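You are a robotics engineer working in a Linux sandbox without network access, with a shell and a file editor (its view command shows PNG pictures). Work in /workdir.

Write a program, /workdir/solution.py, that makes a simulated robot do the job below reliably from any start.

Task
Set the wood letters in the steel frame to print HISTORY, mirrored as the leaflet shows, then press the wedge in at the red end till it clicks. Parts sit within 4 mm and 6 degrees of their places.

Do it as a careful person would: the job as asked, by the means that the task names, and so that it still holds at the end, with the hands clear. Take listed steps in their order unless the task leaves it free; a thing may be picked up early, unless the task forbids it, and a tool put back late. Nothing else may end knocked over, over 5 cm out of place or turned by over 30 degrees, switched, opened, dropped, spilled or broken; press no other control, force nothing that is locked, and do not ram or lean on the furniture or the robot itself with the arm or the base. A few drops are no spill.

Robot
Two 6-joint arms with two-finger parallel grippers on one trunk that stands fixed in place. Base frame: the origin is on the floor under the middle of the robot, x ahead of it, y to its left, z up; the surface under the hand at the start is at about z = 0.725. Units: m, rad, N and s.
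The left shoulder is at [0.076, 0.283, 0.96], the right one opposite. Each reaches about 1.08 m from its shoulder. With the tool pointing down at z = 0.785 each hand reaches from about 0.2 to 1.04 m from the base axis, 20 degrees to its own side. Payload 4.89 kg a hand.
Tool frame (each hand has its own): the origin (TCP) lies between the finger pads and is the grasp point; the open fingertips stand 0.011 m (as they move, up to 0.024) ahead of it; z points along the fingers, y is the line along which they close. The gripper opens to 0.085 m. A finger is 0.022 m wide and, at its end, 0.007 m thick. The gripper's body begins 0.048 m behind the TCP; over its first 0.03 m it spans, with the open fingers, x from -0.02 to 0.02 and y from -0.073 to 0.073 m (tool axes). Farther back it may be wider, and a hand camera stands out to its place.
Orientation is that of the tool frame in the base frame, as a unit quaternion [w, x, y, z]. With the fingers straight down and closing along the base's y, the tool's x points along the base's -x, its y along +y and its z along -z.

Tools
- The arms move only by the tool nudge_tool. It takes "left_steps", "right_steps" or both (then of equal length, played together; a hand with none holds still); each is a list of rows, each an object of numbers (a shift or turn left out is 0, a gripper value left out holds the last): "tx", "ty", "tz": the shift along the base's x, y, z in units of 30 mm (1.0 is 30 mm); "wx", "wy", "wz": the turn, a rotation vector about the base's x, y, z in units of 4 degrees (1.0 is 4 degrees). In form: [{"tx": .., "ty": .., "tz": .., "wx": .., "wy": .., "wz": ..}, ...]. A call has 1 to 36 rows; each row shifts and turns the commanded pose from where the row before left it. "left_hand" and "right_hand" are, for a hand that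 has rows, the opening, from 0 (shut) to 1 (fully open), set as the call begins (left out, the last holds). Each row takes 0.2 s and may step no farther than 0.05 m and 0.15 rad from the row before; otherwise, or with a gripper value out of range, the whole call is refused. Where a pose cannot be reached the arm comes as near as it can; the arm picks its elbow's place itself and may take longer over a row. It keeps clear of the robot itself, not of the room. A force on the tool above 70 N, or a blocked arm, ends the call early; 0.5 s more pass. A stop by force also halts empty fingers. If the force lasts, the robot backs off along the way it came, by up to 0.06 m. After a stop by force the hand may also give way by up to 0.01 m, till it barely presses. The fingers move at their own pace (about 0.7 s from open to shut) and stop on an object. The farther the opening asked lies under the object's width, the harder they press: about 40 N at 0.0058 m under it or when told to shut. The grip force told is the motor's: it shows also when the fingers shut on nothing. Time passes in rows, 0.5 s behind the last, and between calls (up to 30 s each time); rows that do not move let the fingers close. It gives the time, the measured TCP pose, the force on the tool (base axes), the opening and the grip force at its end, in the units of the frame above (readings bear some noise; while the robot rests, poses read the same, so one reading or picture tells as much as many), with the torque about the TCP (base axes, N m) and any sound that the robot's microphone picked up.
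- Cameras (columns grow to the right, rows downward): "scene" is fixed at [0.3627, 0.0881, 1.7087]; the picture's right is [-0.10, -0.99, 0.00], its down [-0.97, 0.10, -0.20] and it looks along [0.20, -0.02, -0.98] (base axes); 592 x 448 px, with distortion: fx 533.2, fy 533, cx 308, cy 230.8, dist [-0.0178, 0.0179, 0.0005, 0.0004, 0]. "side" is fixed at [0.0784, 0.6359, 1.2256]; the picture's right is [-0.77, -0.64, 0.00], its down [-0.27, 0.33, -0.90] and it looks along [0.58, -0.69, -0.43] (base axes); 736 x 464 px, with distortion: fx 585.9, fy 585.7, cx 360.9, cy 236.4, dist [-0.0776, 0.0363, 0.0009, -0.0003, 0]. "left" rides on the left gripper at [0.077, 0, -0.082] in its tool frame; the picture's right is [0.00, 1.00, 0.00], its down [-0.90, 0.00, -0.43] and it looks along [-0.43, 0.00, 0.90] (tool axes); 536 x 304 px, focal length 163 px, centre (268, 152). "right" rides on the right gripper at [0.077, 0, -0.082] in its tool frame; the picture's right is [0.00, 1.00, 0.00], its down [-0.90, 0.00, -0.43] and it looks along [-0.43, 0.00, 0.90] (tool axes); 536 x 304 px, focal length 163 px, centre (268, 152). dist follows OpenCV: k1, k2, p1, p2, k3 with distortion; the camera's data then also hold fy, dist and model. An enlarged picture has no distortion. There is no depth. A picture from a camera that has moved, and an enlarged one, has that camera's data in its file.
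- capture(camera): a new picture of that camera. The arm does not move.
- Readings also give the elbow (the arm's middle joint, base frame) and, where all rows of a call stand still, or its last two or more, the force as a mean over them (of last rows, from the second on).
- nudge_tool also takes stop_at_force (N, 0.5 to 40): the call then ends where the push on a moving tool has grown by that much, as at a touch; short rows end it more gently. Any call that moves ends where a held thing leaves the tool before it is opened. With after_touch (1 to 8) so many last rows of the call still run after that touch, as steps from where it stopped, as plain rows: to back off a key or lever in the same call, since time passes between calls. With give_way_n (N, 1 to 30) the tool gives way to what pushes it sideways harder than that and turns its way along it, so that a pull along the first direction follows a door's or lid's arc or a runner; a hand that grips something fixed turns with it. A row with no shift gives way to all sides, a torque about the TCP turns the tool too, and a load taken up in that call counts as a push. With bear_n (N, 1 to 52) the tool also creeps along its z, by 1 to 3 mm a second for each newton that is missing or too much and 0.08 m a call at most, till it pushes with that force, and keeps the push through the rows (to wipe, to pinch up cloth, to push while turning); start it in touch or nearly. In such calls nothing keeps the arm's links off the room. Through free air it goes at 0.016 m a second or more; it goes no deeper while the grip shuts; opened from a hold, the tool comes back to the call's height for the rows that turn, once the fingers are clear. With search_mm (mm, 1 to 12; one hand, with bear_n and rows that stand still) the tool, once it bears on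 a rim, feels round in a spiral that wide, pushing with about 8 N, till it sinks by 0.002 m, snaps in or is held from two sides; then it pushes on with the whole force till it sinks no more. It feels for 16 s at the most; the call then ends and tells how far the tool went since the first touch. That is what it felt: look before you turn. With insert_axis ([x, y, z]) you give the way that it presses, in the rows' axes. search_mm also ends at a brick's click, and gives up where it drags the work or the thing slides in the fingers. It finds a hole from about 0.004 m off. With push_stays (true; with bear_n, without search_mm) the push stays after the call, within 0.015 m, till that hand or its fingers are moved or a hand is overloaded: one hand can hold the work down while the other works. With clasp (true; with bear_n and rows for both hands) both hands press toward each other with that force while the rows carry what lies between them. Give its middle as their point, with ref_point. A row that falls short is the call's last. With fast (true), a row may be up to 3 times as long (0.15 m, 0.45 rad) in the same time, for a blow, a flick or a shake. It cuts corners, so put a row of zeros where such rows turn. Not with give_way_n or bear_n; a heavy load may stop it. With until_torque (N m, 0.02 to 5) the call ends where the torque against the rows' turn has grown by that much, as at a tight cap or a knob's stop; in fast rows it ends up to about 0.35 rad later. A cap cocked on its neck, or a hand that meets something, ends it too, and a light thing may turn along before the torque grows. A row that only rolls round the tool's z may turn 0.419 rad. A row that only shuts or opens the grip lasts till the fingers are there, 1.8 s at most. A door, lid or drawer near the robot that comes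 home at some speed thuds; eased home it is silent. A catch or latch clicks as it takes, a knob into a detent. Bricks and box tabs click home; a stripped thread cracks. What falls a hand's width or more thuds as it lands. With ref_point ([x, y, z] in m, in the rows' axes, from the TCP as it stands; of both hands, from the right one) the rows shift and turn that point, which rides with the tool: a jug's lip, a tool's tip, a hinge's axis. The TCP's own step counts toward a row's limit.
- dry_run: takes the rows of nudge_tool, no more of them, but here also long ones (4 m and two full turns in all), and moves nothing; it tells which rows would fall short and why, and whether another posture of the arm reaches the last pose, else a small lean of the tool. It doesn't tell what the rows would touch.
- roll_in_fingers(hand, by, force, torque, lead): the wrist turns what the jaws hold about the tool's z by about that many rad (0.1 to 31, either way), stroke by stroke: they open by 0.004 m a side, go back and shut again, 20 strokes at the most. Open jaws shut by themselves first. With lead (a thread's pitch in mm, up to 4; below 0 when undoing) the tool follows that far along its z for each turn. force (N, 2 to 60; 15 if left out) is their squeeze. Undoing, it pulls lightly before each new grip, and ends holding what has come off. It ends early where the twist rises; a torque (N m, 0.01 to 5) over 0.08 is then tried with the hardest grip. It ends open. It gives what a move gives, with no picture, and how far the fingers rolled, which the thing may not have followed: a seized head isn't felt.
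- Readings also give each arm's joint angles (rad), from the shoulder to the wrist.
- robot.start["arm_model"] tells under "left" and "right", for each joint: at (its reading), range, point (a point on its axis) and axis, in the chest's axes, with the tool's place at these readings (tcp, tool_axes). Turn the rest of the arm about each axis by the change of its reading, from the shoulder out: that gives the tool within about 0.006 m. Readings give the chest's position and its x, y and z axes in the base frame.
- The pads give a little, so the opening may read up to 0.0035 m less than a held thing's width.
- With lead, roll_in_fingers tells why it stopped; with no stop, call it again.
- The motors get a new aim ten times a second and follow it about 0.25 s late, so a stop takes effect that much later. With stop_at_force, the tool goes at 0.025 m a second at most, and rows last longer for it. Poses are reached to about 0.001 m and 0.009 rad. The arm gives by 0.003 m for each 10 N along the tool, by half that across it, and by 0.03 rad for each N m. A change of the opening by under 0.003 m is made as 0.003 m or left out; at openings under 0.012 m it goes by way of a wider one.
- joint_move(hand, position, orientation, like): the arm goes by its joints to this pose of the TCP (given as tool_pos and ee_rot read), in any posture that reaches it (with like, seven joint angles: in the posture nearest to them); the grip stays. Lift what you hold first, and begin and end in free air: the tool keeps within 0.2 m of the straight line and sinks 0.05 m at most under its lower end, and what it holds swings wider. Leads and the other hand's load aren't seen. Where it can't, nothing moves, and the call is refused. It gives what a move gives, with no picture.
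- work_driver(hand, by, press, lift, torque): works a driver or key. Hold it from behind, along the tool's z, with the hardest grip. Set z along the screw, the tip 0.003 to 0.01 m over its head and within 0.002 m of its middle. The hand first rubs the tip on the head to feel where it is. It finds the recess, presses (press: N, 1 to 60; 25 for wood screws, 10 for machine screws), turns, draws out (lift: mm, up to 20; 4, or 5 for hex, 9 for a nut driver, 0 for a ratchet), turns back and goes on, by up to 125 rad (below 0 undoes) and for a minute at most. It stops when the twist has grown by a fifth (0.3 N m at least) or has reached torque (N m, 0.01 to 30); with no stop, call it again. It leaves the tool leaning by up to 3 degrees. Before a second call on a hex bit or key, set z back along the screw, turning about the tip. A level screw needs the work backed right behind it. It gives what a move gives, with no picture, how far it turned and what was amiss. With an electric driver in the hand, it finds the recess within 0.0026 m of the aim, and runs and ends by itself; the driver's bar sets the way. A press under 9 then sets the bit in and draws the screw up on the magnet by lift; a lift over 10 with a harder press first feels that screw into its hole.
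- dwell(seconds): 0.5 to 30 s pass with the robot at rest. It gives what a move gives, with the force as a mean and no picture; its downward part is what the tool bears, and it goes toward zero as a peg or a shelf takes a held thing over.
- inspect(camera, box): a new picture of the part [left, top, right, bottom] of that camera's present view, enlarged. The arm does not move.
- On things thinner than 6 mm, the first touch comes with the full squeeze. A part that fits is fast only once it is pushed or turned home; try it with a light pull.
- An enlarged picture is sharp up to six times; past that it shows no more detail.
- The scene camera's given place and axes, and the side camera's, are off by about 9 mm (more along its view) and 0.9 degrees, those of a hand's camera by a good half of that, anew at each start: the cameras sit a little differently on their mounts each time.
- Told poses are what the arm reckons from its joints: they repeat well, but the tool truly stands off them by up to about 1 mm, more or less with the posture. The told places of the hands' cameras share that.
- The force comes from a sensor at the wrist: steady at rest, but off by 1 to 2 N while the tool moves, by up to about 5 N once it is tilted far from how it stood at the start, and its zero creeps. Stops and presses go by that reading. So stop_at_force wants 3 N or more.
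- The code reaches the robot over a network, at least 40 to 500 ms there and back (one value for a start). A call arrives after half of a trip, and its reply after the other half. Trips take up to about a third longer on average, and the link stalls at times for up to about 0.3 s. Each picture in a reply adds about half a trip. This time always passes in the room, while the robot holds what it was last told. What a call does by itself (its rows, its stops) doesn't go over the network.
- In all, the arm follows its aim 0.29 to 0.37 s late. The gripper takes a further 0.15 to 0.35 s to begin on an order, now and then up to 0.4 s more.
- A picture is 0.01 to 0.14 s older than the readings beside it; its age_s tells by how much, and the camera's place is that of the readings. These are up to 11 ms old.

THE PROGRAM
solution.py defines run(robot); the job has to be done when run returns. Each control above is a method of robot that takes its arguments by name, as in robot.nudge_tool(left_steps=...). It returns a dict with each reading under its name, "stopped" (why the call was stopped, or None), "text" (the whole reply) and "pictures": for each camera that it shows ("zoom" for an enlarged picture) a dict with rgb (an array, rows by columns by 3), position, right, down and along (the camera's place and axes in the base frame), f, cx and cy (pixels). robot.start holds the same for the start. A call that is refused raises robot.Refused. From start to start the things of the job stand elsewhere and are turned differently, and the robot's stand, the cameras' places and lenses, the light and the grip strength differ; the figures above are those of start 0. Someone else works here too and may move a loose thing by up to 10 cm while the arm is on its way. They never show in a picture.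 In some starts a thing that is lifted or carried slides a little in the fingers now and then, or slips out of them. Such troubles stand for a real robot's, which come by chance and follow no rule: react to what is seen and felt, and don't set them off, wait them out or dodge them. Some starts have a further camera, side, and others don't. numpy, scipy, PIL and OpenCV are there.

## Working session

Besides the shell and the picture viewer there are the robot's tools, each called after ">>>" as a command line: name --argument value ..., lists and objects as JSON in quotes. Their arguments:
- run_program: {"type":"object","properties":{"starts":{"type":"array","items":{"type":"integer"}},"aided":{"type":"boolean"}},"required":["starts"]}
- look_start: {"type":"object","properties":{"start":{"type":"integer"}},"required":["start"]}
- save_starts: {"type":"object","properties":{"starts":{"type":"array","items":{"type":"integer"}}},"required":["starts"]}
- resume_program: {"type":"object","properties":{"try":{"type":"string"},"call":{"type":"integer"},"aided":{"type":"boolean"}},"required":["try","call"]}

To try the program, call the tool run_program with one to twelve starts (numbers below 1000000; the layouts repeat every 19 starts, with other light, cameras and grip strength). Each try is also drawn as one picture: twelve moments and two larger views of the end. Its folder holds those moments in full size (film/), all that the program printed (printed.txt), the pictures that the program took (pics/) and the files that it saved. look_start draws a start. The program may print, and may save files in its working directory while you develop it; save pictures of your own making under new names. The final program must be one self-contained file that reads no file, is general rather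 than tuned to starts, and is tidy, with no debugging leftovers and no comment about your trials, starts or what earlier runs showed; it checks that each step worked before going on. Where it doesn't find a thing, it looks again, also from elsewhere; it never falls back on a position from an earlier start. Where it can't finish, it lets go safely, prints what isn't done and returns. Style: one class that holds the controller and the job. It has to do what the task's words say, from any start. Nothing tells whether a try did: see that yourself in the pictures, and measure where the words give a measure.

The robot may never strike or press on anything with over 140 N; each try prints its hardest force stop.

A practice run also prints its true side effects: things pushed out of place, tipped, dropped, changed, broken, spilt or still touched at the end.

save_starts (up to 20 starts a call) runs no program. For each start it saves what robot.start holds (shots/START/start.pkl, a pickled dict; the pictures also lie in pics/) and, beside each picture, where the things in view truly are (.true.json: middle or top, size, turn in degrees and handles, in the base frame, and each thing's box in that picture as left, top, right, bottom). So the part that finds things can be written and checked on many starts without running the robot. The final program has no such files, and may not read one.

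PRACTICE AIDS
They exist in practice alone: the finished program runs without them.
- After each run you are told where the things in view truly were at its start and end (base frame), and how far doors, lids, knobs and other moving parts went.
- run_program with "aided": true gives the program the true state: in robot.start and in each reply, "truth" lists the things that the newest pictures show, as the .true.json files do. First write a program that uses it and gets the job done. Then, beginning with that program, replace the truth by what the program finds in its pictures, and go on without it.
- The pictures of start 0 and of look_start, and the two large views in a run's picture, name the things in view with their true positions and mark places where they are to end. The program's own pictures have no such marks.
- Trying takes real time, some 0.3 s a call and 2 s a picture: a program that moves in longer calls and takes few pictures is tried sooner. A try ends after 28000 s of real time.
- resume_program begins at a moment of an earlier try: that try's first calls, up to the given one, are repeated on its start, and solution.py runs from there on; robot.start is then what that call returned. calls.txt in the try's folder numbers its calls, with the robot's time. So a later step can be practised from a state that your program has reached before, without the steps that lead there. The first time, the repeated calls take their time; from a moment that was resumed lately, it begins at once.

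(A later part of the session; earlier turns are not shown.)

>>> run_program --starts '[76,95,150,151]'

```text
start 76: the program ran to its end; ended at 472 s after 218 calls; force stops 0; side effects: none; picture: runs/034_start76/film.png
truly, at the start (base frame, m): steel type frame middle [0.602, 0.05, 0.738], turned -90.0 degrees; wood letter h middle [0.522, 0.195, 0.742], turned -160.0 degrees; wood letter i middle [0.568, -0.13, 0.743], turned -90.0 degrees; wood letter s middle [0.65, -0.2, 0.743], turned -95.0 degrees; wood letter t middle [0.72, 0.172, 0.737], turned 13.0 degrees; wood letter o middle [0.702, 0.34, 0.74], turned 90.0 degrees; wood letter r middle [0.568, 0.297, 0.743], turned 90.0 degrees; wood letter y middle [0.652, -0.132, 0.743], turned 180.0 degrees; red locking wedge middle [0.545, -0.178, 0.741], turned -36.0 degrees; stack of papers middle [0.915, -0.386, 0.973], turned -90.0 degrees; black folder middle [0.917, -0.384, 0.96], turned -90.0 degrees; blue folder middle [0.915, -0.389, 0.986], turned -89.0 degrees; stack of papers middle [0.915, -0.386, 0.947], turned -91.0 degrees; black folder middle [0.915, -0.385, 0.933], turned -91.0 degrees; stack of papers middle [0.913, -0.387, 0.885], turned -90.0 degrees; stack of papers middle [0.916, -0.388, 0.875], turned -91.0 degrees
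truly, at the end (base frame, m): steel type frame middle [0.602, 0.05, 0.738], turned -90.0 degrees; wood letter h middle [0.602, -0.049, 0.747], turned 90.0 degrees; wood letter i middle [0.602, -0.024, 0.747], turned 90.0 degrees; wood letter s middle [0.602, -0.003, 0.747], turned 90.0 degrees; wood letter t middle [0.602, 0.022, 0.747], turned -90.0 degrees; wood letter o middle [0.602, 0.052, 0.747], turned -90.0 degrees; wood letter r middle [0.602, 0.084, 0.747], turned -90.0 degrees; wood letter y middle [0.602, 0.113, 0.747], turned -90.0 degrees; red locking wedge middle [0.602, 0.139, 0.745], turned -90.0 degrees; in tray middle [0.62, -0.412, 0.747], turned -90.0 degrees; mouse mat middle [0.45, 0.785, 0.726], turned -58.0 degrees; computer mouse middle [0.465, 0.795, 0.746], turned -40.0 degrees; pocket diary middle [0.787, 0.458, 0.733], turned -90.0 degrees
truly, parts that move: disc player play key slides from 0 (shut) to 2 (open) mm: -0 at the start, -0 to -0 on the way, -0 at the end; disc player lid turns from 0 (shut) to 75 (open) degrees: -0 at the start, -0 to -0 on the way, -0 at the end
Trying again: H slipped out of the fingers.
Trying again: R slipped out of the fingers.
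HISTORY is set and the wedge has clicked home.
SUM cpu 48

start 95: the program ran to its end; ended at 388 s after 200 calls; force stops 0; side effects: none; picture: runs/034_start95/film.png
truly, at the start (base frame, m): steel type frame middle [0.602, 0.05, 0.738], turned -90.0 degrees; wood letter h middle [0.522, 0.195, 0.742], turned -160.0 degrees; wood letter i middle [0.568, -0.13, 0.743], turned -90.0 degrees; wood letter s middle [0.65, -0.2, 0.743], turned -95.0 degrees; wood letter t middle [0.72, 0.172, 0.737], turned 13.0 degrees; wood letter o middle [0.702, 0.34, 0.74], turned 90.0 degrees; wood letter r middle [0.568, 0.297, 0.743], turned 90.0 degrees; wood letter y middle [0.652, -0.132, 0.743], turned 180.0 degrees; red locking wedge middle [0.545, -0.178, 0.741], turned -36.0 degrees; pocket diary middle [0.787, 0.458, 0.733], turned -90.0 degrees; wood type board middle [0.61, 0.05, 0.728], turned -90.0 degrees; in tray middle [0.62, -0.412, 0.747], turned -90.0 degrees; disc player play key middle [0.931, 0.285, 0.765], slid to -0.0 (shut 0.0, open 0.002); folded glasses middle [0.98, 0.405, 0.787], turned -60.0 degrees; wood type leaflet middle [0.866, 0.0, 0.858], turned -92.0 degrees; disc player lid middle [0.983, 0.405, 0.76], turned to -0.0 degrees (shut 0.0, open 75.0)
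truly, at the end (base frame, m): steel type frame middle [0.602, 0.05, 0.738], turned -90.0 degrees; wood letter h middle [0.603, -0.049, 0.747], turned 90.0 degrees; wood letter i middle [0.603, -0.023, 0.747], turned 89.0 degrees; wood letter s middle [0.603, -0.002, 0.747], turned 89.0 degrees; wood letter t middle [0.602, 0.023, 0.747], turned -91.0 degrees; wood letter o middle [0.603, 0.053, 0.747], turned -91.0 degrees; wood letter r middle [0.603, 0.085, 0.747], turned -91.0 degrees; wood letter y middle [0.602, 0.114, 0.747], turned -90.0 degrees; red locking wedge middle [0.602, 0.139, 0.745], turned -90.0 degrees; in tray middle [0.62, -0.412, 0.747], turned -90.0 degrees; mouse mat middle [0.45, 0.785, 0.726], turned -58.0 degrees; computer mouse middle [0.465, 0.795, 0.746], turned -40.0 degrees; pocket diary middle [0.787, 0.458, 0.733], turned -90.0 degrees
truly, parts that move: disc player play key slides from 0 (shut) to 2 (open) mm: -0 at the start, -0 to -0 on the way, -0 at the end; disc player lid turns from 0 (shut) to 75 (open) degrees: -0 at the start, -0 to -0 on the way, -0 at the end; radio tuning dial turns from 0 (shut) to 280 (open) degrees: 35 at the start, 35 to 35 on the way, 35 at the end
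HISTORY is set and the wedge has clicked home.
SUM cpu 40

start 150: the program ran to its end; ended at 455 s after 238 calls; force stops 0; side effects: none; picture: runs/034_start150/film.png
truly, at the start (base frame, m): steel type frame middle [0.552, 0.0, 0.738], turned -90.0 degrees; wood letter h middle [0.465, 0.18, 0.741], turned 155.0 degrees; wood letter i middle [0.459, -0.153, 0.734], turned -169.0 degrees; wood letter s middle [0.6, -0.25, 0.743], turned -95.0 degrees; wood letter t middle [0.661, 0.17, 0.74], turned 143.0 degrees; wood letter o middle [0.6, 0.246, 0.743], turned 0.0 degrees; wood letter r middle [0.518, 0.247, 0.743], turned 90.0 degrees; wood letter y middle [0.602, -0.182, 0.743], turned 180.0 degrees; red locking wedge middle [0.533, -0.213, 0.741], turned 93.0 degrees; pocket diary middle [0.727, 0.376, 0.733], turned -75.0 degrees; blue folder middle [0.865, -0.439, 0.986], turned -89.0 degrees; stack of papers middle [0.865, -0.436, 0.973], turned -90.0 degrees; black folder middle [0.867, -0.434, 0.96], turned -90.0 degrees; stack of papers middle [0.865, -0.436, 0.947], turned -91.0 degrees; black folder middle [0.865, -0.435, 0.933], turned -91.0 degrees; wood type leaflet middle [0.811, -0.072, 0.858], turned -92.0 degrees
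truly, at the end (base frame, m): steel type frame middle [0.552, 0.0, 0.738], turned -90.0 degrees; wood letter h middle [0.552, -0.1, 0.747], turned 90.0 degrees; wood letter i middle [0.552, -0.075, 0.747], turned -90.0 degrees; wood letter s middle [0.552, -0.054, 0.747], turned 90.0 degrees; wood letter t middle [0.552, -0.029, 0.747], turned -90.0 degrees; wood letter o middle [0.552, 0.001, 0.747], turned -90.0 degrees; wood letter r middle [0.552, 0.033, 0.747], turned -90.0 degrees; wood letter y middle [0.552, 0.063, 0.747], turned -90.0 degrees; red locking wedge middle [0.552, 0.089, 0.745], turned -90.0 degrees; in tray middle [0.57, -0.462, 0.747], turned -90.0 degrees; computer mouse middle [0.415, 0.745, 0.746], turned -40.0 degrees; mouse mat middle [0.4, 0.735, 0.726], turned -58.0 degrees; pocket diary middle [0.727, 0.376, 0.733], turned -75.0 degrees
truly, parts that move: disc player play key slides from 0 (shut) to 2 (open) mm: -0 at the start, -0 to -0 on the way, -0 at the end; disc player lid turns from 0 (shut) to 75 (open) degrees: -0 at the start, -0 to -0 on the way, -0 at the end
Trying again: I slipped out of the fingers.
Trying again: I slipped out of the fingers.
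HISTORY is set and the wedge has clicked home.
SUM cpu 56

start 151: the program ran to its end; ended at 622 s after 279 calls; force stops 0; side effects: none; picture: runs/034_start151/film.png
truly, at the start (base frame, m): steel type frame middle [0.507, 0.049, 0.738], turned 2.0 degrees; wood letter h middle [0.564, 0.174, 0.743], turned -4.0 degrees; wood letter i middle [0.518, -0.18, 0.743], turned -90.0 degrees; wood letter s middle [0.6, -0.25, 0.743], turned -95.0 degrees; wood letter t middle [0.677, 0.145, 0.737], turned 68.0 degrees; wood letter o middle [0.6, 0.246, 0.743], turned 0.0 degrees; wood letter r middle [0.518, 0.247, 0.743], turned 90.0 degrees; wood letter y middle [0.602, -0.182, 0.743], turned 180.0 degrees; red locking wedge middle [0.477, -0.305, 0.735], turned -105.0 degrees; pocket diary middle [0.72, 0.374, 0.733], turned -81.0 degrees; in tray middle [0.57, -0.462, 0.747], turned -90.0 degrees; disc player play key middle [0.881, 0.235, 0.765], slid to -0.0 (shut 0.0, open 0.002); blue folder middle [0.865, -0.439, 0.986], turned -89.0 degrees; stack of papers middle [0.866, -0.436, 0.973], turned -90.0 degrees; black folder middle [0.867, -0.434, 0.96], turned -90.0 degrees; stack of papers middle [0.866, -0.436, 0.947], turned -91.0 degrees
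truly, at the end (base frame, m): steel type frame middle [0.507, 0.049, 0.738], turned 2.0 degrees; wood letter h middle [0.606, 0.053, 0.747], turned 2.0 degrees; wood letter i middle [0.581, 0.052, 0.747], turned -178.0 degrees; wood letter s middle [0.56, 0.05, 0.747], turned -178.0 degrees; wood letter t middle [0.535, 0.05, 0.747], turned 2.0 degrees; wood letter o middle [0.505, 0.049, 0.747], turned 2.0 degrees; wood letter r middle [0.473, 0.048, 0.747], turned 2.0 degrees; wood letter y middle [0.444, 0.046, 0.747], turned 2.0 degrees; red locking wedge middle [0.418, 0.046, 0.745], turned -179.0 degrees; in tray middle [0.57, -0.462, 0.747], turned -90.0 degrees; computer mouse middle [0.415, 0.745, 0.746], turned -40.0 degrees; mouse mat middle [0.4, 0.735, 0.726], turned -58.0 degrees; pocket diary middle [0.72, 0.374, 0.733], turned -81.0 degrees
truly, parts that move: disc player play key slides from 0 (shut) to 2 (open) mm: -0 at the start, -0 to -0 on the way, -0 at the end; disc player lid turns from 0 (shut) to 75 (open) degrees: -0 at the start, -0 to -0 on the way, -0 at the end
Trying again: the fingers did not get hold of H.
Trying again: wedge slipped out of the fingers.
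HISTORY is set and the wedge has clicked home.
SUM cpu 176
```

```bash
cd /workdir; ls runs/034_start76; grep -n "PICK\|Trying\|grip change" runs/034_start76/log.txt
```

```text
calls.txt
dev.pkl
film
film.png
log.txt
pics
printed.txt
solution.py
67:PICK H left merit 4.3 opening 54 width 40 
75:Trying again: H slipped out of the fingers.
78:PICK H left merit 4.3 opening 54 width 40 
87:    grip change [-0.4 -0.1 -0.3] [ 0.   1.1 -0. ]
97:PICK I right merit 4.0 opening 54 width 40 
107:    grip change [-1.5  0.4  3.2] [-0.   3.5  0. ]
120:PICK S right merit 3.9 opening 54 width 40 
129:    grip change [-1.4 -0.6  6.4] [-0.   4.6  0. ]
142:PICK T left merit 3.8 opening 54 width 40 
152:    grip change [-0.5  0.3 -0.8] [-0.   1.4  0. ]
165:PICK O left merit 3.9 opening 54 width 40 
174:    grip change [1.1 0.1 1. ] [-0.   0.1  0. ]
187:PICK R left merit 4.1 opening 54 width 40 
195:Trying again: R slipped out of the fingers.
204:PICK R left merit 4.1 opening 54 width 40 
213:    grip change [-1.2  0.4  0.3] [-0.   0.7 -0. ]
226:PICK Y right merit 3.9 opening 54 width 40 
236:    grip change [-1.7 -0.8  0.1] [ 0.   1.5 -0. ]
277:PICK wedge right merit 4.1 opening 54 width 40 
287:    grip change [-0.8 -0.4  1.6] [-0.   1.3  0. ]
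```

View /workdir/runs/034_start151/film.png

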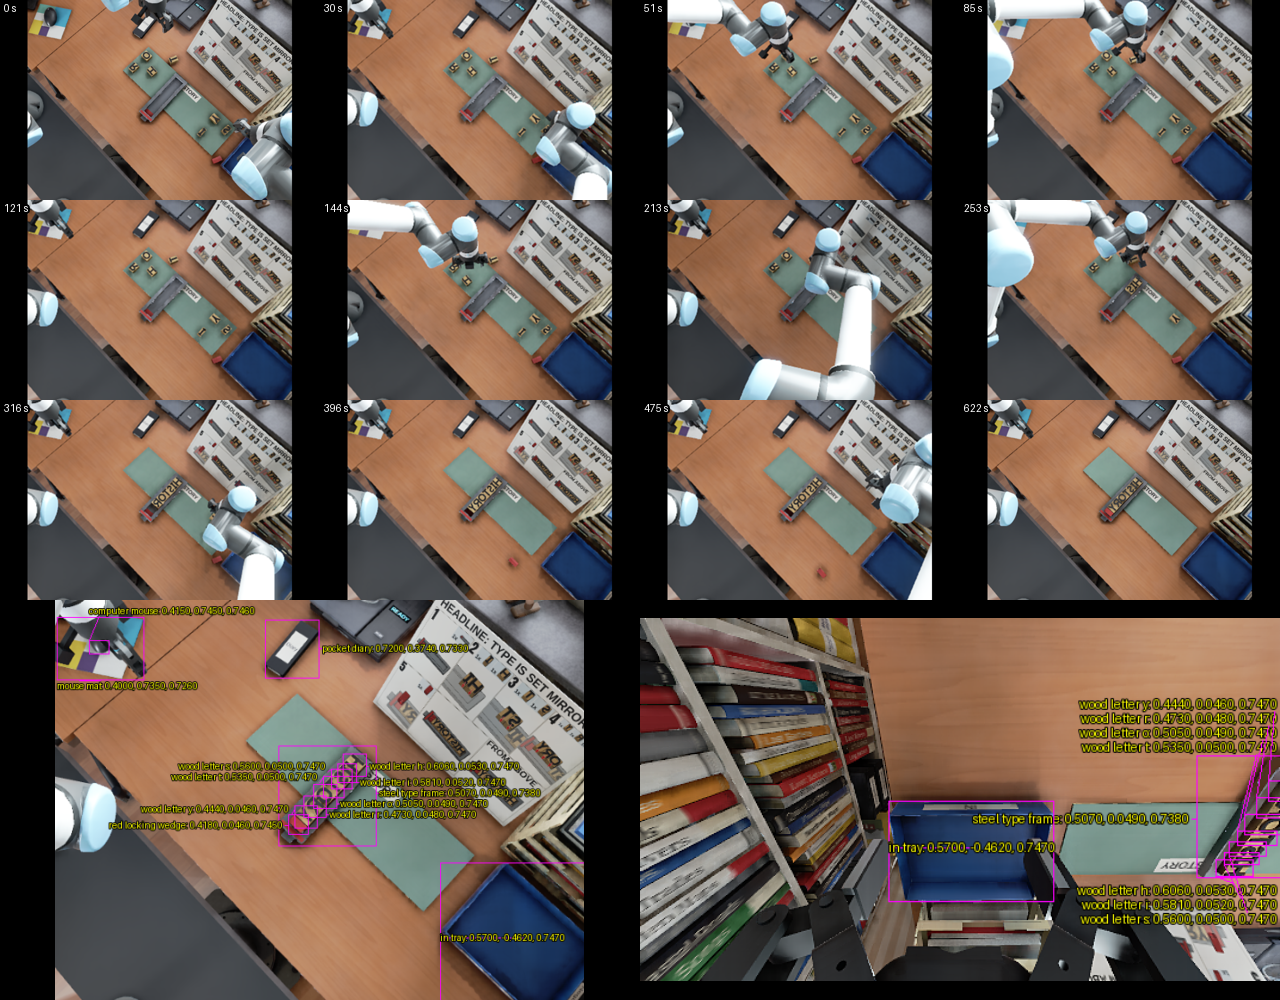

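```bash
cd /workdir && sed -n 60,90p runs/034_start76/log.txt | cut -c1-200; echo ......; grep -n "PICK\|Trying\|grip change\|IDENT" runs/034_start150/log.txt; echo ......; grep -n "PICK\|Trying\|grip change\|IDENT" runs/034_start151/log.txt
```

```text
IDENTIFY ['wedge'] [ 543. -178.  741.]
  #56 t=123 l x9 {} -> [400.7, 479.3, 950.0] F[0.2, 0.0, 0.4] w85.0 
  #57 t=127 r x18 {'right_hand': 1.0} -> [542.4, -176.8, 821.7] F[-0.5, -0.7, -0.4] w85.0 
  #59 t=132 r x15 {'right_hand': 1.0} -> [542.9, -177.1, 822.0] F[-0.8, -0.8, -0.3] w85.0 
  #61 t=136 r x15 {'right_hand': 1.0} -> [543.1, -177.2, 822.3] F[-0.9, -0.5, -0.1] w85.0 
    search(4.3s) wedge v[25, 26, 27] 0.64 [ 544.6 -178.2  740.6] yaw 143.7 up [ 0.009 -0.001  1.   ]
    search(4.6s) wedge v[25, 26, 27] 0.53 [ 544.7 -178.3  745.8] yaw -36.3 up [-0.019 -0.001 -1.   ]
PICK H left merit 4.3 opening 54 width 40 
  #63 t=145 r x15 {} -> [399.6, -480.4, 950.8] F[-0.7, -0.8, -0.3] w85.0 
  #64 t=148 l x9 {'left_hand': 0.635} -> [499.9, 194.7, 814.7] F[-1.2, -0.6, 1.1] w54.2 
    fit H v[28] 0.88 [522.8 195.3 740.6] yaw 19.8 up [ 0.283 -0.096  0.954]
    fit H v[16, 17, 28] 0.85 [522.1 195.2 741.1] yaw 19.9 up [ 0.274 -0.09   0.958]
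  #66 t=152 l x12 {'stop_at_force': 8} -> [516.1, 195.0, 764.2] F[-1.3, -1.2, 0.6] w54.2 
  #67 t=154 l x1 {'left_hand': 0.0} -> [515.8, 195.0, 764.1] F[-1.4, -1.1, 0.4] w40.2 
  #68 t=156 l x4 {} -> [515.4, 195.1, 816.0] F[-0.3, -1.3, -0.3] w26.1 stopped in row 4 (left hand): the held thing left the tool; the commanded pose is now the 
Trying again: H slipped out of the fingers.
  #69 t=158 l x5 {'left_hand': 1.0} -> [515.4, 195.1, 821.3] F[-0.2, -0.1, 0.0] w85.0 
    search(0.3s) H v[29] 0.85 [520.5 193.2 739.5] yaw 18.7 up [ 0.238 -0.079  0.968]
PICK H left merit 4.3 opening 54 width 40 
  #71 t=160 l x4 {'left_hand': 0.635} -> [500.5, 193.4, 814.9] F[-0.4, -0.7, 0.5] w54.2 
    fit H v[30] 0.88 [520.4 193.  740.1] yaw 18.8 up [ 0.256 -0.081  0.963]
    fit H v[29, 30] 0.86 [520.6 193.1 739.8] yaw 18.8 up [ 0.255 -0.082  0.963]
  #73 t=164 l x12 {'stop_at_force': 8} -> [513.8, 193.0, 762.1] F[-1.0, -0.8, 0.2] w54.2 
  #74 t=166 l x1 {'left_hand': 0.0} -> [514.7, 193.2, 762.5] F[-1.3, -0.3, 1.6] w40.2 
  #75 t=168 l x4 {} -> [514.0, 193.1, 814.5] F[-1.5, -0.5, -0.2] w40.2 
  #76 t=172 l x15 {} -> [602.3, -107.8, 814.0] F[-0.4, 0.7, 0.2] w40.2 
    search(0.2s) H v[31] 0.75 [ 602.2 -108.1  790.5] yaw -89.8 up [-0.022  0.     1.   ]
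    grip change [-0.4 -0.1 -0.3] [ 0.   1.1 -0. ]
    fit frame v[31] 0.63 [602.   42.2 731.9] yaw -90.0 up [ 0.    -0.003  1.   ]
  #78 t=174 l x4 {} -> [602.5, -45.8, 801.3] F[0.2, -0.3, 0.0] w40.2 
  #79 t=177 l x8 {'stop_at_force': 12} -> [602.5, -46.4, 770.6] F[0.0, 0.4, 0.0] w40.2 
......
63:IDENTIFY ['wedge'] [ 532. -215.  741.]
69:IDENTIFY ['I'] [ 464. -154.  741.]
75:PICK H left merit 4.4 opening 54 width 40 
85:    grip change [-0.5 -0.4  3.8] [-0.   0.3  0. ]
97:PICK I right merit 0.6 opening 54 width 40 [ 360.  -150.   741.2] yaw 60.0 up [0. 0. 1.]
110:PICK I right merit 4.4 opening 54 width 40 
118:Trying again: I slipped out of the fingers.
121:IDENTIFY ['I'] [ 422. -143.  741.]
127:PICK I right merit 4.4 opening 54 width 40 
134:Trying again: I slipped out of the fingers.
137:PICK I right merit 4.4 opening 54 width 40 
146:    grip change [-0.2 -0.1  0.8] [-0.   1.7  0. ]
159:PICK S right merit 4.0 opening 54 width 40 
168:    grip change [0.  0.  0.6] [-0.   0.5 -0. ]
181:PICK T left merit 3.8 opening 54 width 40 
191:    grip change [-0.8 -0.  -0.3] [ 0.  -0.5 -0. ]
204:PICK O left merit 4.1 opening 54 width 40 
213:    grip change [ 0.1 -0.5 -0.9] [-0.   1.3  0. ]
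226:PICK R left merit 4.2 opening 54 width 40 
235:    grip change [-1.3  0.   2.2] [ 0.   0.4 -0. ]
248:PICK Y right merit 4.0 opening 54 width 40 
258:    grip change [ 0.9  0.1 -2.3] [ 0.  1. -0.]
298:PICK wedge right merit 4.1 opening 54 width 40 
307:    grip change [-1.1 -0.7  2.1] [-0.   2.8  0. ]
......
59:IDENTIFY ['wedge'] [ 477. -305.  741.]
65:PICK H left merit 4.1 opening 54 width 40 
76:IDENTIFY ['H'] [564. 174. 741.]
86:Trying again: the fingers did not get hold of H.
87:PICK H left merit 4.2 opening 54 width 40 
96:    grip change [-1.5 -0.1  0.4] [-0.   0.2  0. ]
106:PICK I right merit 4.1 opening 54 width 40 
116:    grip change [-0.7 -0.1  2. ] [ 0.   2.9 -0. ]
129:PICK S right merit 4.0 opening 54 width 40 
138:    grip change [-1.9 -0.5  1.8] [ 0.   1.7 -0. ]
151:PICK T left merit 3.8 opening 54 width 40 
161:    grip change [-1.   0.1  2.4] [ 0.   1.1 -0. ]
174:PICK O left merit 4.1 opening 54 width 40 
183:    grip change [-0.2  0.2 -0.3] [ 0.   0.7 -0. ]
196:PICK R left merit 4.2 opening 54 width 40 
205:    grip change [-1.8  0.5  1.3] [ 0. -0. -0.]
218:PICK Y right merit 4.0 opening 54 width 40 
228:    grip change [-0.5 -0.4  0.3] [ 0.   1.4 -0. ]
271:PICK wedge right merit 3.5 opening 54 width 40 [ 400. -240.  741.] yaw 0.0 up [1. 0. 0.]
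282:IDENTIFY ['wedge'] [ 400. -240.  735.]
318:PICK wedge left merit 0.7 opening 54 width 40 [ 400.  -150.   741.2] yaw 0.0 up [0. 0. 1.]
326:Trying again: wedge slipped out of the fingers.
327:IDENTIFY ['wedge'] [ 390. -241.  741.]
341:IDENTIFY ['wedge'] [ 638. -326.  741.]
355:IDENTIFY ['wedge'] [ 333. -233.  741.]
390:PICK wedge left merit 3.8 opening 54 width 40 
399:    grip change [-2.2  0.5  0.6] [ 0.   1.8 -0. ]
```

```bash
cd /workdir && sed -n 65,96p runs/034_start151/log.txt | cut -c1-190; echo ....; sed -n 268,420p runs/034_start151/log.txt | cut -c1-190
```

```text
PICK H left merit 4.1 opening 54 width 40 
  #61 t=120 r x16 {} -> [400.0, -480.0, 949.9] F[0.3, -0.3, -0.8] w85.2 
  #62 t=123 l x10 {'left_hand': 0.635} -> [563.6, 173.1, 815.3] F[-0.3, 0.6, 0.1] w54.5 
    fit H v[28] 0.86 [564.1 174.2 741.2] yaw -3.5 up [-0.003 -0.006  1.   ]
    fit H v[22, 28] 0.69 [563.4 174.  742.1] yaw -3.8 up [-0.01  -0.016  1.   ]
  #64 t=126 l x11 {'stop_at_force': 8} -> [563.3, 174.5, 766.3] F[-0.3, 0.1, 0.7] w54.5 
  #65 t=128 l x1 {'left_hand': 0.0} -> [563.2, 174.5, 766.4] F[-0.4, 0.0, 0.7] w0.0 
  #66 t=130 l x1 {'left_hand': 0.635} -> [563.2, 174.5, 766.4] F[-0.3, 0.3, 0.7] w54.0 
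  #67 t=131 l x4 {} -> [563.9, 175.2, 814.7] F[0.3, 0.4, -0.3] w54.0 
  #68 t=133 l x2 {'left_hand': 1.0} -> [563.7, 173.4, 820.7] F[0.0, 0.5, 0.1] w85.2 
    search(0.4s) H v[29] 0.17 [554.7 159.2 735.3] yaw -4.7 up [ 0.492 -0.008  0.87 ]
IDENTIFY ['H'] [564. 174. 741.]
  #70 t=137 l x15 {'left_hand': 1.0} -> [563.8, 173.5, 820.8] F[-0.3, 0.8, 0.3] w85.2 
  #72 t=141 l x15 {'left_hand': 1.0} -> [563.9, 173.5, 821.0] F[0.3, 0.3, 0.1] w85.2 
  #74 t=144 l x15 {'left_hand': 1.0} -> [563.6, 173.5, 821.0] F[0.1, 0.3, 0.0] w85.2 
    search(2.2s) H v[30, 31, 32] 0.23 [528.7 168.3 741.8] yaw 85.0 up [-0.02  -0.074  0.997]
    search(3.5s) H v[30, 31, 32] 0.28 [543.2 155.5 740.5] yaw 137.0 up [ 1.    -0.008 -0.01 ]
    search(7.5s) H v[30, 31, 32] 0.23 [528.6 168.3 741.7] yaw 85.0 up [-0.022 -0.073  0.997]
    search(12.6s) H v[30, 31, 32] 0.30 [547.1 158.5 745.2] yaw -177.5 up [ 0.964  0.041 -0.264]
    search(7.4s) H v[30, 31, 32] 0.63 [515.8 158.4 741.4] yaw -4.8 up [ 0.024 -0.001  1.   ]
    search(13.3s) H v[30, 31, 32] 0.22 [598.5 209.1 744.6] yaw -179.4 up [ 0.008  0.992 -0.124]
Trying again: the fingers did not get hold of H.
PICK H left merit 4.2 opening 54 width 40 
  #76 t=179 l x16 {'left_hand': 0.635} -> [514.1, 159.3, 814.8] F[0.2, 0.2, 0.5] w54.0 
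    fit H v[33] 0.84 [515.9 158.7 741.2] yaw -4.9 up [-0.004 -0.003  1.   ]
    fit H v[30, 31, 32, 33] 0.77 [515.6 158.6 741.8] yaw -4.9 up [-0.002 -0.002  1.   ]
  #78 t=182 l x11 {'stop_at_force': 8} -> [515.6, 158.9, 765.5] F[0.2, 0.2, 0.6] w54.0 
  #79 t=184 l x1 {'left_hand': 0.0} -> [515.5, 158.9, 765.6] F[-0.3, 0.1, 0.7] w40.1 
  #80 t=186 l x4 {} -> [515.0, 158.9, 814.8] F[-0.1, 0.5, -0.3] w40.1 
  #81 t=188 l x5 {} -> [663.9, 55.3, 815.1] F[0.2, 0.4, -0.2] w40.1 
    search(0.2s) H v[34] 0.76 [665.3  55.1 790.9] yaw 1.9 up [-0.006 -0.006  1.   ]
    grip change [-1.5 -0.1  0.4] [-0.   0.2  0. ]
....
    seat Y True [-0.4 -0.2 -0.7] [ 1.3  0.2 -0.3]
  #177 t=352 l x13 {} -> [400.4, 480.5, 950.7] F[0.5, -0.1, 0.3] w85.2 
  #178 t=356 r x12 {'right_hand': 1.0} -> [529.7, -30.4, 1009.7] F[0.4, -0.6, -0.8] w85.2 
PICK wedge right merit 3.5 opening 54 width 40 [ 400. -240.  741.] yaw 0.0 up [1. 0. 0.]
  #180 t=360 r x10 {'right_hand': 0.635} -> [479.6, -298.6, 815.1] F[0.3, 0.3, 0.2] w54.5 
    fit wedge v[58] 0.68 [ 477.4 -304.9  734.5] yaw -105.5 up [ 1.     0.002 -0.012]
    fit wedge v[25, 26, 27, 58] 0.70 [ 477.4 -305.2  734.6] yaw -147.9 up [ 1.    -0.005 -0.007]
  #182 t=363 r x13 {'stop_at_force': 8} -> [479.8, -298.4, 758.5] F[0.2, -0.2, 0.2] w54.5 
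  #183 t=365 r x1 {'right_hand': 0.0} -> [479.7, -298.4, 758.6] F[0.1, 0.1, 0.6] w40.1 
  #184 t=366 r x4 {} -> [480.4, -298.4, 815.0] F[0.5, 0.3, -0.9] w40.1 
  #185 t=369 r x10 {} -> [408.1, -239.4, 785.3] F[0.7, 0.2, 0.1] w40.1 
  #186 t=372 r x15 {'stop_at_force': 4} -> [407.8, -240.0, 758.6] F[0.3, -0.2, 0.2] w40.1 stopped in row 13 (right hand): the force on the tool changed by as much as was asked; the
  #187 t=374 r x1 {'right_hand': 0.612} -> [407.7, -240.0, 758.7] F[0.0, -0.5, 0.1] w51.6 
  #188 t=376 r x4 {} -> [407.7, -240.0, 814.7] F[0.3, -0.3, -1.1] w51.6 
IDENTIFY ['wedge'] [ 400. -240.  735.]
  #189 t=380 r x16 {'right_hand': 1.0} -> [400.4, -240.2, 815.2] F[0.7, 0.2, -0.5] w85.2 
  #191 t=383 r x15 {'right_hand': 1.0} -> [400.3, -240.2, 815.2] F[0.7, 0.2, 0.1] w85.2 
  #193 t=387 r x15 {'right_hand': 1.0} -> [400.3, -240.2, 815.2] F[0.2, -0.3, 0.0] w85.2 
    search(1.5s) wedge v[59, 60, 61] 0.39 [ 399.8 -240.1  734.4] yaw -179.8 up [ 0.043 -0.008  0.999]
    search(3.2s) wedge v[59, 60, 61] 0.75 [ 400.5 -240.5  734.6] yaw 176.1 up [ 1.    -0.001 -0.011]
  #195 t=396 r x14 {} -> [400.2, -479.3, 949.5] F[0.4, 0.4, -0.5] w85.2 
  #196 t=399 l x14 {'left_hand': 1.0} -> [582.5, 51.6, 826.2] F[-0.4, 0.5, 0.5] w85.2 
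    fit frame v[62] 0.65 [514.6  49.2 732.2] yaw 2.1 up [-0.004 -0.004  1.   ]
    fit H v[62] 0.80 [606.2  53.1 745.6] yaw 2.0 up [-0.02   0.007  1.   ]
    search(0.0s) H v[62] 0.80 [606.2  53.1 745.6] yaw 2.0 up [-0.02   0.007  1.   ]
    seat H True [ 0.3  0.4 -0.4] [ 0.6  0.9 -0.1]
    fit I v[62] 0.69 [581.1  51.8 745. ] yaw 2.0 up [-0.022  0.015  1.   ]
    search(0.0s) I v[62] 0.69 [581.1  51.8 744.9] yaw 2.0 up [-0.022  0.013  1.   ]
    seat I True [-0.   0.1 -1.1] [ 1.1  1.  -0.1]
    fit S v[62] 0.77 [559.9  50.4 744.7] yaw 2.4 up [-0.029  0.014  0.999]
    search(0.0s) S v[62] 0.77 [559.9  50.4 744.7] yaw 2.4 up [-0.029  0.014  0.999]
    seat S True [-0.3 -0.6 -1.5] [1.  1.4 0.3]
  #198 t=401 l x2 {'left_hand': 1.0} -> [504.1, 48.9, 826.5] F[-0.2, -0.1, 0.4] w85.2 
    fit frame v[63] 0.74 [514.6  49.3 732.2] yaw 2.1 up [-0.004 -0.004  1.   ]
    fit T v[63] 0.84 [535.2  50.  745.1] yaw 1.9 up [-0.023  0.006  1.   ]
    search(0.0s) T v[63] 0.84 [535.2  50.  745.1] yaw 1.9 up [-0.023  0.006  1.   ]
    seat T True [ 0.  -0.2 -1.2] [ 0.6  1.1 -0.2]
    fit O v[63] 0.83 [505.1  50.1 746.7] yaw 2.2 up [-0.008  0.027  1.   ]
    search(0.0s) O v[63] 0.83 [505.1  50.1 746.6] yaw 2.2 up [-0.008  0.026  1.   ]
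    seat O True [0.1 1.  0.2] [1.7 0.2 0.1]
    fit R v[63] 0.81 [472.9  47.5 745.1] yaw 2.3 up [-0.008  0.001  1.   ]
    search(0.0s) R v[63] 0.81 [472.9  47.5 745.1] yaw 2.3 up [-0.008  0.001  1.   ]
    seat R True [-0.2 -0.4 -1.4] [0.3 0.2 0.1]
  #200 t=402 l x2 {'left_hand': 1.0} -> [443.7, 46.5, 826.9] F[-0.4, 0.2, 0.2] w85.2 
    fit frame v[64] 0.76 [514.6  49.8 732.2] yaw 2.2 up [-0.004 -0.004  1.   ]
    fit Y v[64] 0.84 [443.3  46.8 745.9] yaw 1.9 up [-0.006  0.016  1.   ]
    search(0.0s) Y v[64] 0.85 [443.3  46.8 745.9] yaw 1.9 up [-0.006  0.016  1.   ]
    seat Y True [-0.8 -0.2 -0.8] [ 1.1  0.1 -0.3]
  #202 t=406 l x13 {} -> [400.3, 479.8, 950.5] F[0.2, 0.5, -0.2] w85.2 
  #203 t=409 r x12 {'right_hand': 1.0} -> [529.6, -29.2, 1009.0] F[0.5, -0.3, -0.9] w85.2 
PICK wedge left merit 0.7 opening 54 width 40 [ 400.  -150.   741.2] yaw 0.0 up [0. 0. 1.]
  #205 t=413 r x12 {} -> [399.5, -479.1, 949.4] F[0.4, 0.2, -0.1] w85.2 
  #206 t=417 l x19 {'left_hand': 0.635} -> [365.8, -240.2, 815.4] F[0.8, -0.3, 0.4] w54.5 
    fit wedge v[66] 0.83 [ 401.  -240.3  733.7] yaw -163.9 up [ 1.     0.001 -0.004]
    fit wedge v[59, 60, 61, 66] 0.75 [ 400.5 -240.5  734.3] yaw 168.7 up [ 1.    -0.002 -0.009]
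  #208 t=421 l x14 {'stop_at_force': 8} -> [390.0, -240.6, 758.2] F[0.4, 0.1, 0.4] w54.5 
  #209 t=423 l x1 {'left_hand': 0.0} -> [389.8, -240.5, 758.4] F[0.4, 0.0, 0.6] w40.1 
  #210 t=424 l x4 {} -> [389.8, -240.6, 815.4] F[0.6, -0.2, 0.1] w28.8 stopped in row 4 (left hand): the held thing left the tool; the commanded pose is now the 
Trying again: wedge slipped out of the fingers.
IDENTIFY ['wedge'] [ 390. -241.  741.]
  #211 t=429 l x19 {} -> [398.7, 479.5, 950.4] F[-0.4, -0.3, -0.1] w0.0 
  #212 t=433 r x16 {'right_hand': 1.0} -> [390.5, -240.5, 821.3] F[0.2, -0.4, -0.1] w85.2 
  #214 t=437 r x15 {'right_hand': 1.0} -> [390.3, -240.6, 821.4] F[0.2, -0.4, -0.6] w85.2 
  #216 t=441 r x15 {'right_hand': 1.0} -> [390.3, -240.6, 821.4] F[0.4, -0.2, 0.0] w85.2 
    search(1.9s) wedge v[67, 68, 69] 0.00 [ 353.3 -238.5  734.6] yaw 176.7 up [-0.092  0.001  0.996]
    search(3.3s) wedge v[67, 68, 69] 0.00 [ 357.8 -235.   736.8] yaw 177.6 up [ 0.198  0.026 -0.98 ]
    search(5.0s) wedge v[67, 68, 69] 0.21 [ 356.1 -242.3  744.1] yaw -3.4 up [0.606 0.006 0.795]
    search(13.8s) wedge v[67, 68, 69] 0.18 [ 354.9 -242.3  745.3] yaw -175.7 up [ 0.848 -0.076  0.525]
    search(6.1s) wedge v[67, 68, 69] 0.19 [ 356.7 -242.5  742.9] yaw 176.2 up [-0.684 -0.011  0.73 ]
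    search(14.8s) wedge v[67, 68, 69] 0.20 [ 351.7 -240.9  737.9] yaw 177.3 up [ 0.797 -0.003  0.604]
  #218 t=474 r x14 {'right_hand': 1.0} -> [640.8, -181.0, 1009.9] F[0.1, -0.1, -0.7] w85.2 
  #220 t=477 r x10 {} -> [400.7, -480.3, 950.5] F[0.5, 0.0, -0.4] w85.2 
  #221 t=480 l x10 {'left_hand': 1.0} -> [640.5, 179.7, 1010.2] F[-0.1, 0.8, 0.4] w85.2 
IDENTIFY ['wedge'] [ 638. -326.  741.]
  #223 t=486 l x10 {} -> [399.6, 480.8, 950.6] F[0.2, 0.1, 0.2] w85.2 
  #224 t=490 r x16 {'right_hand': 1.0} -> [591.8, -295.2, 833.2] F[0.1, 0.3, -0.3] w85.2 
  #226 t=494 r x15 {'right_hand': 1.0} -> [609.2, -307.2, 828.6] F[-0.3, 0.0, -0.5] w85.2 
  #228 t=498 r x15 {'right_hand': 1.0} -> [591.3, -295.0, 833.5] F[0.8, 0.2, -0.7] w85.2 
    search(1.3s) wedge v[72, 73, 74] 0.00 [ 639.4 -325.   761.5] yaw -85.1 up [0.079 0.135 0.988]
    search(2.4s) wedge v[72, 73, 74] 0.00 [ 646.4 -318.7  749.8] yaw -138.4 up [ 0.998 -0.047 -0.047]
    search(3.6s) wedge v[72, 73, 74] 0.00 [ 632.2 -321.7  765.9] yaw 82.4 up [-0.351 -0.066  0.934]
    search(8.1s) wedge v[72, 73, 74] 0.00 [ 647.1 -327.1  759.4] yaw 102.9 up [ 0.964 -0.045  0.261]
    search(3.4s) wedge v[72, 73, 74] 0.00 [ 640.8 -325.6  758.3] yaw -83.3 up [0.054 0.47  0.881]
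    search(8.7s) wedge v[72, 73, 74] 0.00 [ 641.  -326.3  759.4] yaw -172.3 up [ 0.88  -0.475  0.004]
  #230 t=530 r x16 {'right_hand': 1.0} -> [549.9, -89.8, 1009.7] F[0.4, 0.0, -1.0] w85.2 
  #232 t=533 r x11 {} -> [400.2, -480.7, 949.5] F[0.4, 0.5, -0.3] w85.2 
  #233 t=536 l x11 {'left_hand': 1.0} -> [549.6, 89.7, 1009.5] F[-0.1, 0.8, 0.2] w85.2 
IDENTIFY ['wedge'] [ 333. -233.  741.]
  #235 t=541 l x11 {} -> [399.5, 480.5, 950.2] F[0.2, 0.1, 0.5] w85.2 
  #236 t=546 r x17 {'right_hand': 1.0} -> [355.9, -227.9, 831.2] F[0.4, -0.9, -0.3] w85.2 
  #238 t=549 r x15 {'right_hand': 1.0} -> [355.9, -227.9, 831.4] F[0.8, -0.1, -0.3] w85.2 
  #240 t=553 r x15 {'right_hand': 1.0} -> [356.0, -227.9, 831.4] F[0.5, -0.2, -0.1] w85.2 
    search(1.6s) wedge v[77, 78, 79] 0.74 [ 333.  -236.2  734.7] yaw -3.2 up [ 0.008 -0.002  1.   ]
    search(3.6s) wedge v[77, 78, 79] 0.55 [ 333.  -236.1  740.2] yaw 176.8 up [ 0.006 -0.004 -1.   ]
  #242 t=562 r x15 {} -> [399.3, -481.2, 949.5] F[0.7, 0.6, -0.1] w85.2 
  #243 t=566 l x14 {'left_hand': 1.0} -> [582.0, 53.1, 825.6] F[-0.4, 0.3, 0.5] w85.2 
    fit frame v[80] 0.63 [514.6  49.  732.2] yaw 2.2 up [-0.004 -0.004  1.   ]
    fit H v[80] 0.80 [605.9  52.9 745.8] yaw 1.9 up [-0.02   0.006  1.   ]
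    search(0.0s) H v[80] 0.80 [605.9  52.9 745.8] yaw 1.9 up [-0.02   0.006  1.   ]
    seat H True [ 0.1  0.4 -0.2] [ 0.6  0.9 -0.2]
    fit I v[80] 0.68 [580.8  52.  745.8] yaw 2.0 up [-0.031  0.021  0.999]
    search(0.0s) I v[80] 0.68 [580.8  52.  745.8] yaw 2.0 up [-0.03   0.021  0.999]
    seat I True [-0.2  0.5 -0.3] [ 1.4  1.5 -0.2]
    fit S v[80] 0.78 [559.5  50.4 745.1] yaw 2.6 up [-0.036  0.019  0.999]
    search(0.0s) S v[80] 0.78 [559.5  50.4 745.1] yaw 2.6 up [-0.036  0.019  0.999]
    seat S True [-0.3 -0.4 -1.1] [1.3 1.8 0.4]
  #245 t=567 l x2 {'left_hand': 1.0} -> [503.8, 49.3, 826.1] F[0.1, -0.1, 0.5] w85.2 
    fit frame v[81] 0.73 [514.6  49.1 732.2] yaw 2.1 up [-0.004 -0.004  1.   ]
    fit T v[81] 0.83 [535.4  49.7 745.1] yaw 2.0 up [-0.018  0.006  1.   ]
    search(0.0s) T v[81] 0.82 [535.4  49.7 745. ] yaw 2.0 up [-0.017  0.005  1.   ]
    seat T True [ 0.7 -0.2 -1.2] [ 0.6  0.8 -0.1]
    fit O v[81] 0.83 [505.2  49.7 746.5] yaw 2.2 up [-0.01   0.024  1.   ]
    search(0.0s) O v[81] 0.83 [505.2  49.7 746.5] yaw 2.2 up [-0.01   0.024  1.   ]
    seat O True [0.1 1.  0. ] [1.6 0.3 0.1]
    fit R v[81] 0.82 [473.1  47.3 745.2] yaw 2.3 up [-0.004  0.004  1.   ]
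    search(0.0s) R v[81] 0.82 [473.1  47.3 745.2] yaw 2.3 up [-0.004  0.004  1.   ]
    seat R True [-0.1 -0.3 -1.4] [ 0.5 -0.   0.2]
  #247 t=569 l x2 {'left_hand': 1.0} -> [443.5, 47.2, 826.6] F[0.3, 0.4, 0.3] w85.2 
    fit frame v[82] 0.71 [514.8  49.7 732.2] yaw 2.2 up [-0.004 -0.004  1.   ]
    fit Y v[82] 0.84 [443.4  46.8 745.8] yaw 1.9 up [-0.012  0.017  1.   ]
    search(0.0s) Y v[82] 0.84 [443.4  46.8 745.8] yaw 1.9 up [-0.012  0.017  1.   ]
    seat Y True [-1.2 -0.3 -0.9] [ 1.2  0.4 -0.3]
PICK wedge left merit 3.8 opening 54 width 40 
  #249 t=572 l x11 {'left_hand': 0.635} -> [328.8, -235.7, 814.6] F[0.4, 0.7, 0.5] w54.0 
    fit wedge v[83] 0.84 [ 333.4 -235.9  734.7] yaw -2.9 up [-0.015  0.002  1.   ]
    fit wedge v[77, 78, 79, 83] 0.73 [ 333.1 -236.   735.1] yaw -3.1 up [ 0.003 -0.002  1.   ]
  #251 t=576 l x13 {'stop_at_force': 8} -> [329.7, -235.5, 758.1] F[0.4, 0.0, 0.5] w54.0 
  #252 t=578 l x1 {'left_hand': 0.0} -> [329.7, -235.5, 758.3] F[0.4, 0.4, 0.8] w40.1 
  #253 t=579 l x4 {} -> [329.7, -235.4, 814.7] F[0.1, 0.2, -0.2] w40.1 
  #254 t=582 l x8 {} -> [469.5, 48.1, 814.7] F[0.4, -0.1, 1.0] w40.1 
    search(0.1s) wedge v[84] 0.72 [474.6  48.8 790.3] yaw 2.4 up [-0.035 -0.002  0.999]
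    grip change [-2.2  0.5  0.6] [ 0.   1.8 -0. ]
    fit frame v[84] 0.70 [514.8  49.4 732.2] yaw 2.2 up [-0.004 -0.004  1.   ]
    fit Y v[84] 0.83 [444.3  46.5 744.3] yaw 1.9 up [-0.004 -0.004  1.   ]
    search(0.0s) Y v[84] 0.82 [444.1  46.5 745. ] yaw 1.9 up [-0.004 -0.004  1.   ]
    seat Y True [-0.3 -0.3 -2.4] [ 0.   0.  -0.3]
  #256 t=583 l x3 {} -> [413.3, 46.3, 803.2] F[0.8, 0.3, 0.3] w40.1 
  #257 t=586 l x8 {'stop_at_force': 12} -> [413.7, 46.1, 771.9] F[0.4, 0.2, 1.0] w40.1 
  #258 t=587 l x3 {'stop_at_force': 8} -> [412.3, 46.6, 772.6] F[3.9, 0.2, 1.3] w40.1 
  #259 t=588 l x1 {'left_hand': 0.553} -> [410.9, 46.6, 771.4] F[0.5, 0.2, 0.4] w46.8 
  #260 t=590 l x3 {} -> [411.1, 46.5, 814.6] F[-0.5, 0.2, 0.4] w46.8 
    fit wedge v[85] 0.70 [417.9  46.1 748.3] yaw 1.3 up [-0.004 -0.004  1.   ]
    search(0.0s) wedge v[85] 0.68 [417.6  46.2 748.7] yaw 1.2 up [-0.004 -0.004  1.   ]
    seat wedge True [0.2 0.3 1.4] [ 0.   0.  -0.9]
  #262 t=593 l x11 {'left_hand': 0.0} -> [418.0, 46.4, 814.8] F[0.0, 0.3, 0.5] w0.0 
    fit frame v[86] 0.69 [514.7  50.  732.2] yaw 2.2 up [-0.004 -0.004  1.   ]
  #264 t=596 l x14 {'stop_at_force': 4} -> [417.5, 46.5, 780.1] F[0.2, 0.3, 1.3] w0.0 stopped in row 14 (left hand): the force on the tool changed by as much as was asked; the 
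  #265 t=599 l x8 {'bear_n': 5} -> [417.5, 46.4, 779.9] F[-0.8, 0.8, 5.4] w0.0 
  #266 t=600 l x2 {'bear_n': 5} -> [417.2, 46.8, 780.0] F[0.7, -0.1, 3.3] w0.0 
  #267 t=602 l x8 {'bear_n': 12} -> [417.1, 46.5, 778.3] F[-2.0, 1.5, 11.2] w0.0 
  #268 t=604 l x8 {'bear_n': 20} -> [416.7, 46.5, 776.2] F[-1.9, 1.0, 19.3] w0.0 
  #269 t=607 l x8 {'bear_n': 28} -> [416.4, 46.8, 775.3] F[-4.5, 2.6, 29.5] w0.0 
     TEXT heard: snap
```

```bash
cd /workdir && sed -n 97,147p runs/034_start150/log.txt | cut -c1-190
```

```text
PICK I right merit 0.6 opening 54 width 40 [ 360.  -150.   741.2] yaw 60.0 up [0. 0. 1.]
  #88 t=184 r x7 {'right_hand': 0.635} -> [425.4, -159.6, 814.1] F[0.0, 0.0, -0.5] w54.4 
    fit I v[36] 0.79 [ 461.7 -152.6  732.7] yaw -169.0 up [ 1.   -0.   -0.01]
    fit I v[29, 30, 31, 36] 0.67 [ 460.2 -152.7  734. ] yaw -173.4 up [ 1.    -0.    -0.002]
  #90 t=188 r x14 {'stop_at_force': 8} -> [448.4, -155.6, 757.3] F[0.1, -0.3, -1.0] w54.4 
  #91 t=190 r x1 {'right_hand': 0.0} -> [448.5, -155.6, 757.4] F[-0.1, -0.3, -0.8] w40.0 
  #92 t=191 r x4 {} -> [448.4, -155.5, 814.9] F[-0.4, 0.1, -1.0] w40.0 
  #93 t=195 r x15 {} -> [372.2, -129.4, 772.4] F[0.5, -0.9, 1.4] w40.0 
  #94 t=198 r x15 {'stop_at_force': 4} -> [372.1, -129.4, 747.7] F[1.4, -1.2, 1.6] w40.0 stopped in row 12 (right hand): the force on the tool changed by as much as was asked; the
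  #95 t=199 r x1 {'right_hand': 0.612} -> [372.1, -129.4, 747.7] F[1.3, -1.1, 1.0] w51.5 
  #96 t=201 r x5 {} -> [372.2, -129.3, 815.5] F[0.8, -1.6, 0.4] w51.5 
  #97 t=203 r x10 {'right_hand': 1.0} -> [360.0, -150.4, 816.6] F[-0.1, 0.8, -0.2] w85.1 
    search(0.3s) I v[37] 0.75 [ 360.1 -149.2  734.2] yaw 59.8 up [ 0.017 -0.007  1.   ]
PICK I right merit 4.4 opening 54 width 40 
  #99 t=206 r x5 {'right_hand': 0.635} -> [356.8, -153.0, 814.5] F[0.3, 0.0, 0.3] w54.4 
    fit I v[38] 0.81 [ 359.9 -149.4  734.9] yaw 59.8 up [ 0.021 -0.003  1.   ]
    fit I v[37, 38] 0.81 [ 360.1 -149.2  734.4] yaw 59.8 up [ 0.018 -0.004  1.   ]
  #101 t=209 r x13 {'stop_at_force': 8} -> [357.8, -152.8, 758.3] F[0.2, 0.4, 0.5] w54.4 
  #102 t=211 r x1 {'right_hand': 0.0} -> [358.3, -151.7, 758.4] F[0.3, 0.4, 0.3] w40.0 
  #103 t=212 r x4 {} -> [358.4, -153.0, 815.1] F[0.3, -0.1, 0.0] w40.0 
  #104 t=214 r x19 {} -> [422.4, -142.6, 815.4] F[-0.7, 0.2, 0.8] w0.8 stopped in row 7 (right hand): the held thing left the tool; the commanded pose is now the
Trying again: I slipped out of the fingers.
  #105 t=216 r x2 {'right_hand': 1.0} -> [422.3, -142.8, 821.0] F[-0.1, -0.1, -0.9] w85.1 
    search(0.4s) I v[39] 0.14 [ 431.3 -159.   746.1] yaw 86.2 up [-0.102 -0.269  0.958]
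IDENTIFY ['I'] [ 422. -143.  741.]
  #107 t=220 r x15 {'right_hand': 1.0} -> [422.2, -142.9, 821.0] F[0.1, 0.5, 0.8] w85.1 
  #109 t=224 r x15 {'right_hand': 1.0} -> [421.8, -142.9, 821.0] F[0.1, 0.1, 0.2] w85.1 
  #111 t=227 r x15 {'right_hand': 1.0} -> [422.0, -142.8, 821.2] F[-0.5, 0.0, -0.1] w85.1 
    search(2.4s) I v[40, 41, 42] 0.76 [ 393.6 -156.6  734.9] yaw 40.3 up [0.006 0.004 1.   ]
    search(3.5s) I v[40, 41, 42] 0.28 [ 389.2 -151.   746.8] yaw -141.3 up [-0.009  1.    -0.009]
PICK I right merit 4.4 opening 54 width 40 
  #113 t=237 r x17 {'right_hand': 0.635} -> [390.1, -159.9, 813.7] F[0.0, -0.2, 0.2] w54.1 
    fit I v[43] 0.77 [ 394.3 -156.3  734.2] yaw 40.3 up [ 0.019 -0.002  1.   ]
    fit I v[40, 41, 42, 43] 0.76 [ 393.7 -156.6  735. ] yaw 40.4 up [0.01  0.004 1.   ]
  #115 t=240 r x13 {'stop_at_force': 8} -> [390.4, -160.1, 757.5] F[-0.4, -0.3, -0.2] w54.1 
  #116 t=242 r x1 {'right_hand': 0.0} -> [389.8, -159.5, 757.9] F[-0.2, -0.8, 0.4] w40.0 
  #117 t=243 r x4 {} -> [390.5, -160.3, 814.9] F[0.2, -0.6, -0.2] w0.0 stopped in row 4 (right hand): the held thing left the tool; the commanded pose is now the
Trying again: I slipped out of the fingers.
  #118 t=244 r x3 {'right_hand': 1.0} -> [390.1, -160.2, 821.0] F[-0.2, 0.3, 0.1] w84.8 
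    search(0.6s) I v[44] 0.78 [ 391.5 -155.3  734.2] yaw 25.2 up [0.02  0.002 1.   ]
PICK I right merit 4.4 opening 54 width 40 
  #120 t=246 r x1 {'right_hand': 0.635} -> [386.7, -157.4, 815.1] F[-0.6, 0.0, 0.7] w54.1 
    fit I v[45] 0.79 [ 391.4 -155.6  734.7] yaw 25.0 up [0.019 0.    1.   ]
    fit I v[44, 45] 0.79 [ 391.5 -155.5  734.4] yaw 25.0 up [ 0.019 -0.002  1.   ]
  #122 t=250 r x13 {'stop_at_force': 8} -> [387.6, -157.6, 758.4] F[-0.4, 0.1, 0.3] w54.1 
  #123 t=252 r x1 {'right_hand': 0.0} -> [387.6, -157.6, 758.5] F[-0.2, 0.0, 0.4] w40.0 
  #124 t=254 r x4 {} -> [387.7, -157.6, 815.2] F[0.7, 0.0, -0.7] w40.0 
  #125 t=257 r x14 {} -> [552.1, -125.8, 815.7] F[-0.5, -0.5, 0.1] w40.0 
    search(0.2s) I v[46] 0.68 [ 552.  -129.9  791. ] yaw -90.2 up [-0.032 -0.     0.999]
    grip change [-0.2 -0.1  0.8] [-0.   1.7  0. ]
    fit frame v[46] 0.67 [551.4  -8.1 731.4] yaw -90.2 up [ 0. -0.  1.]
```

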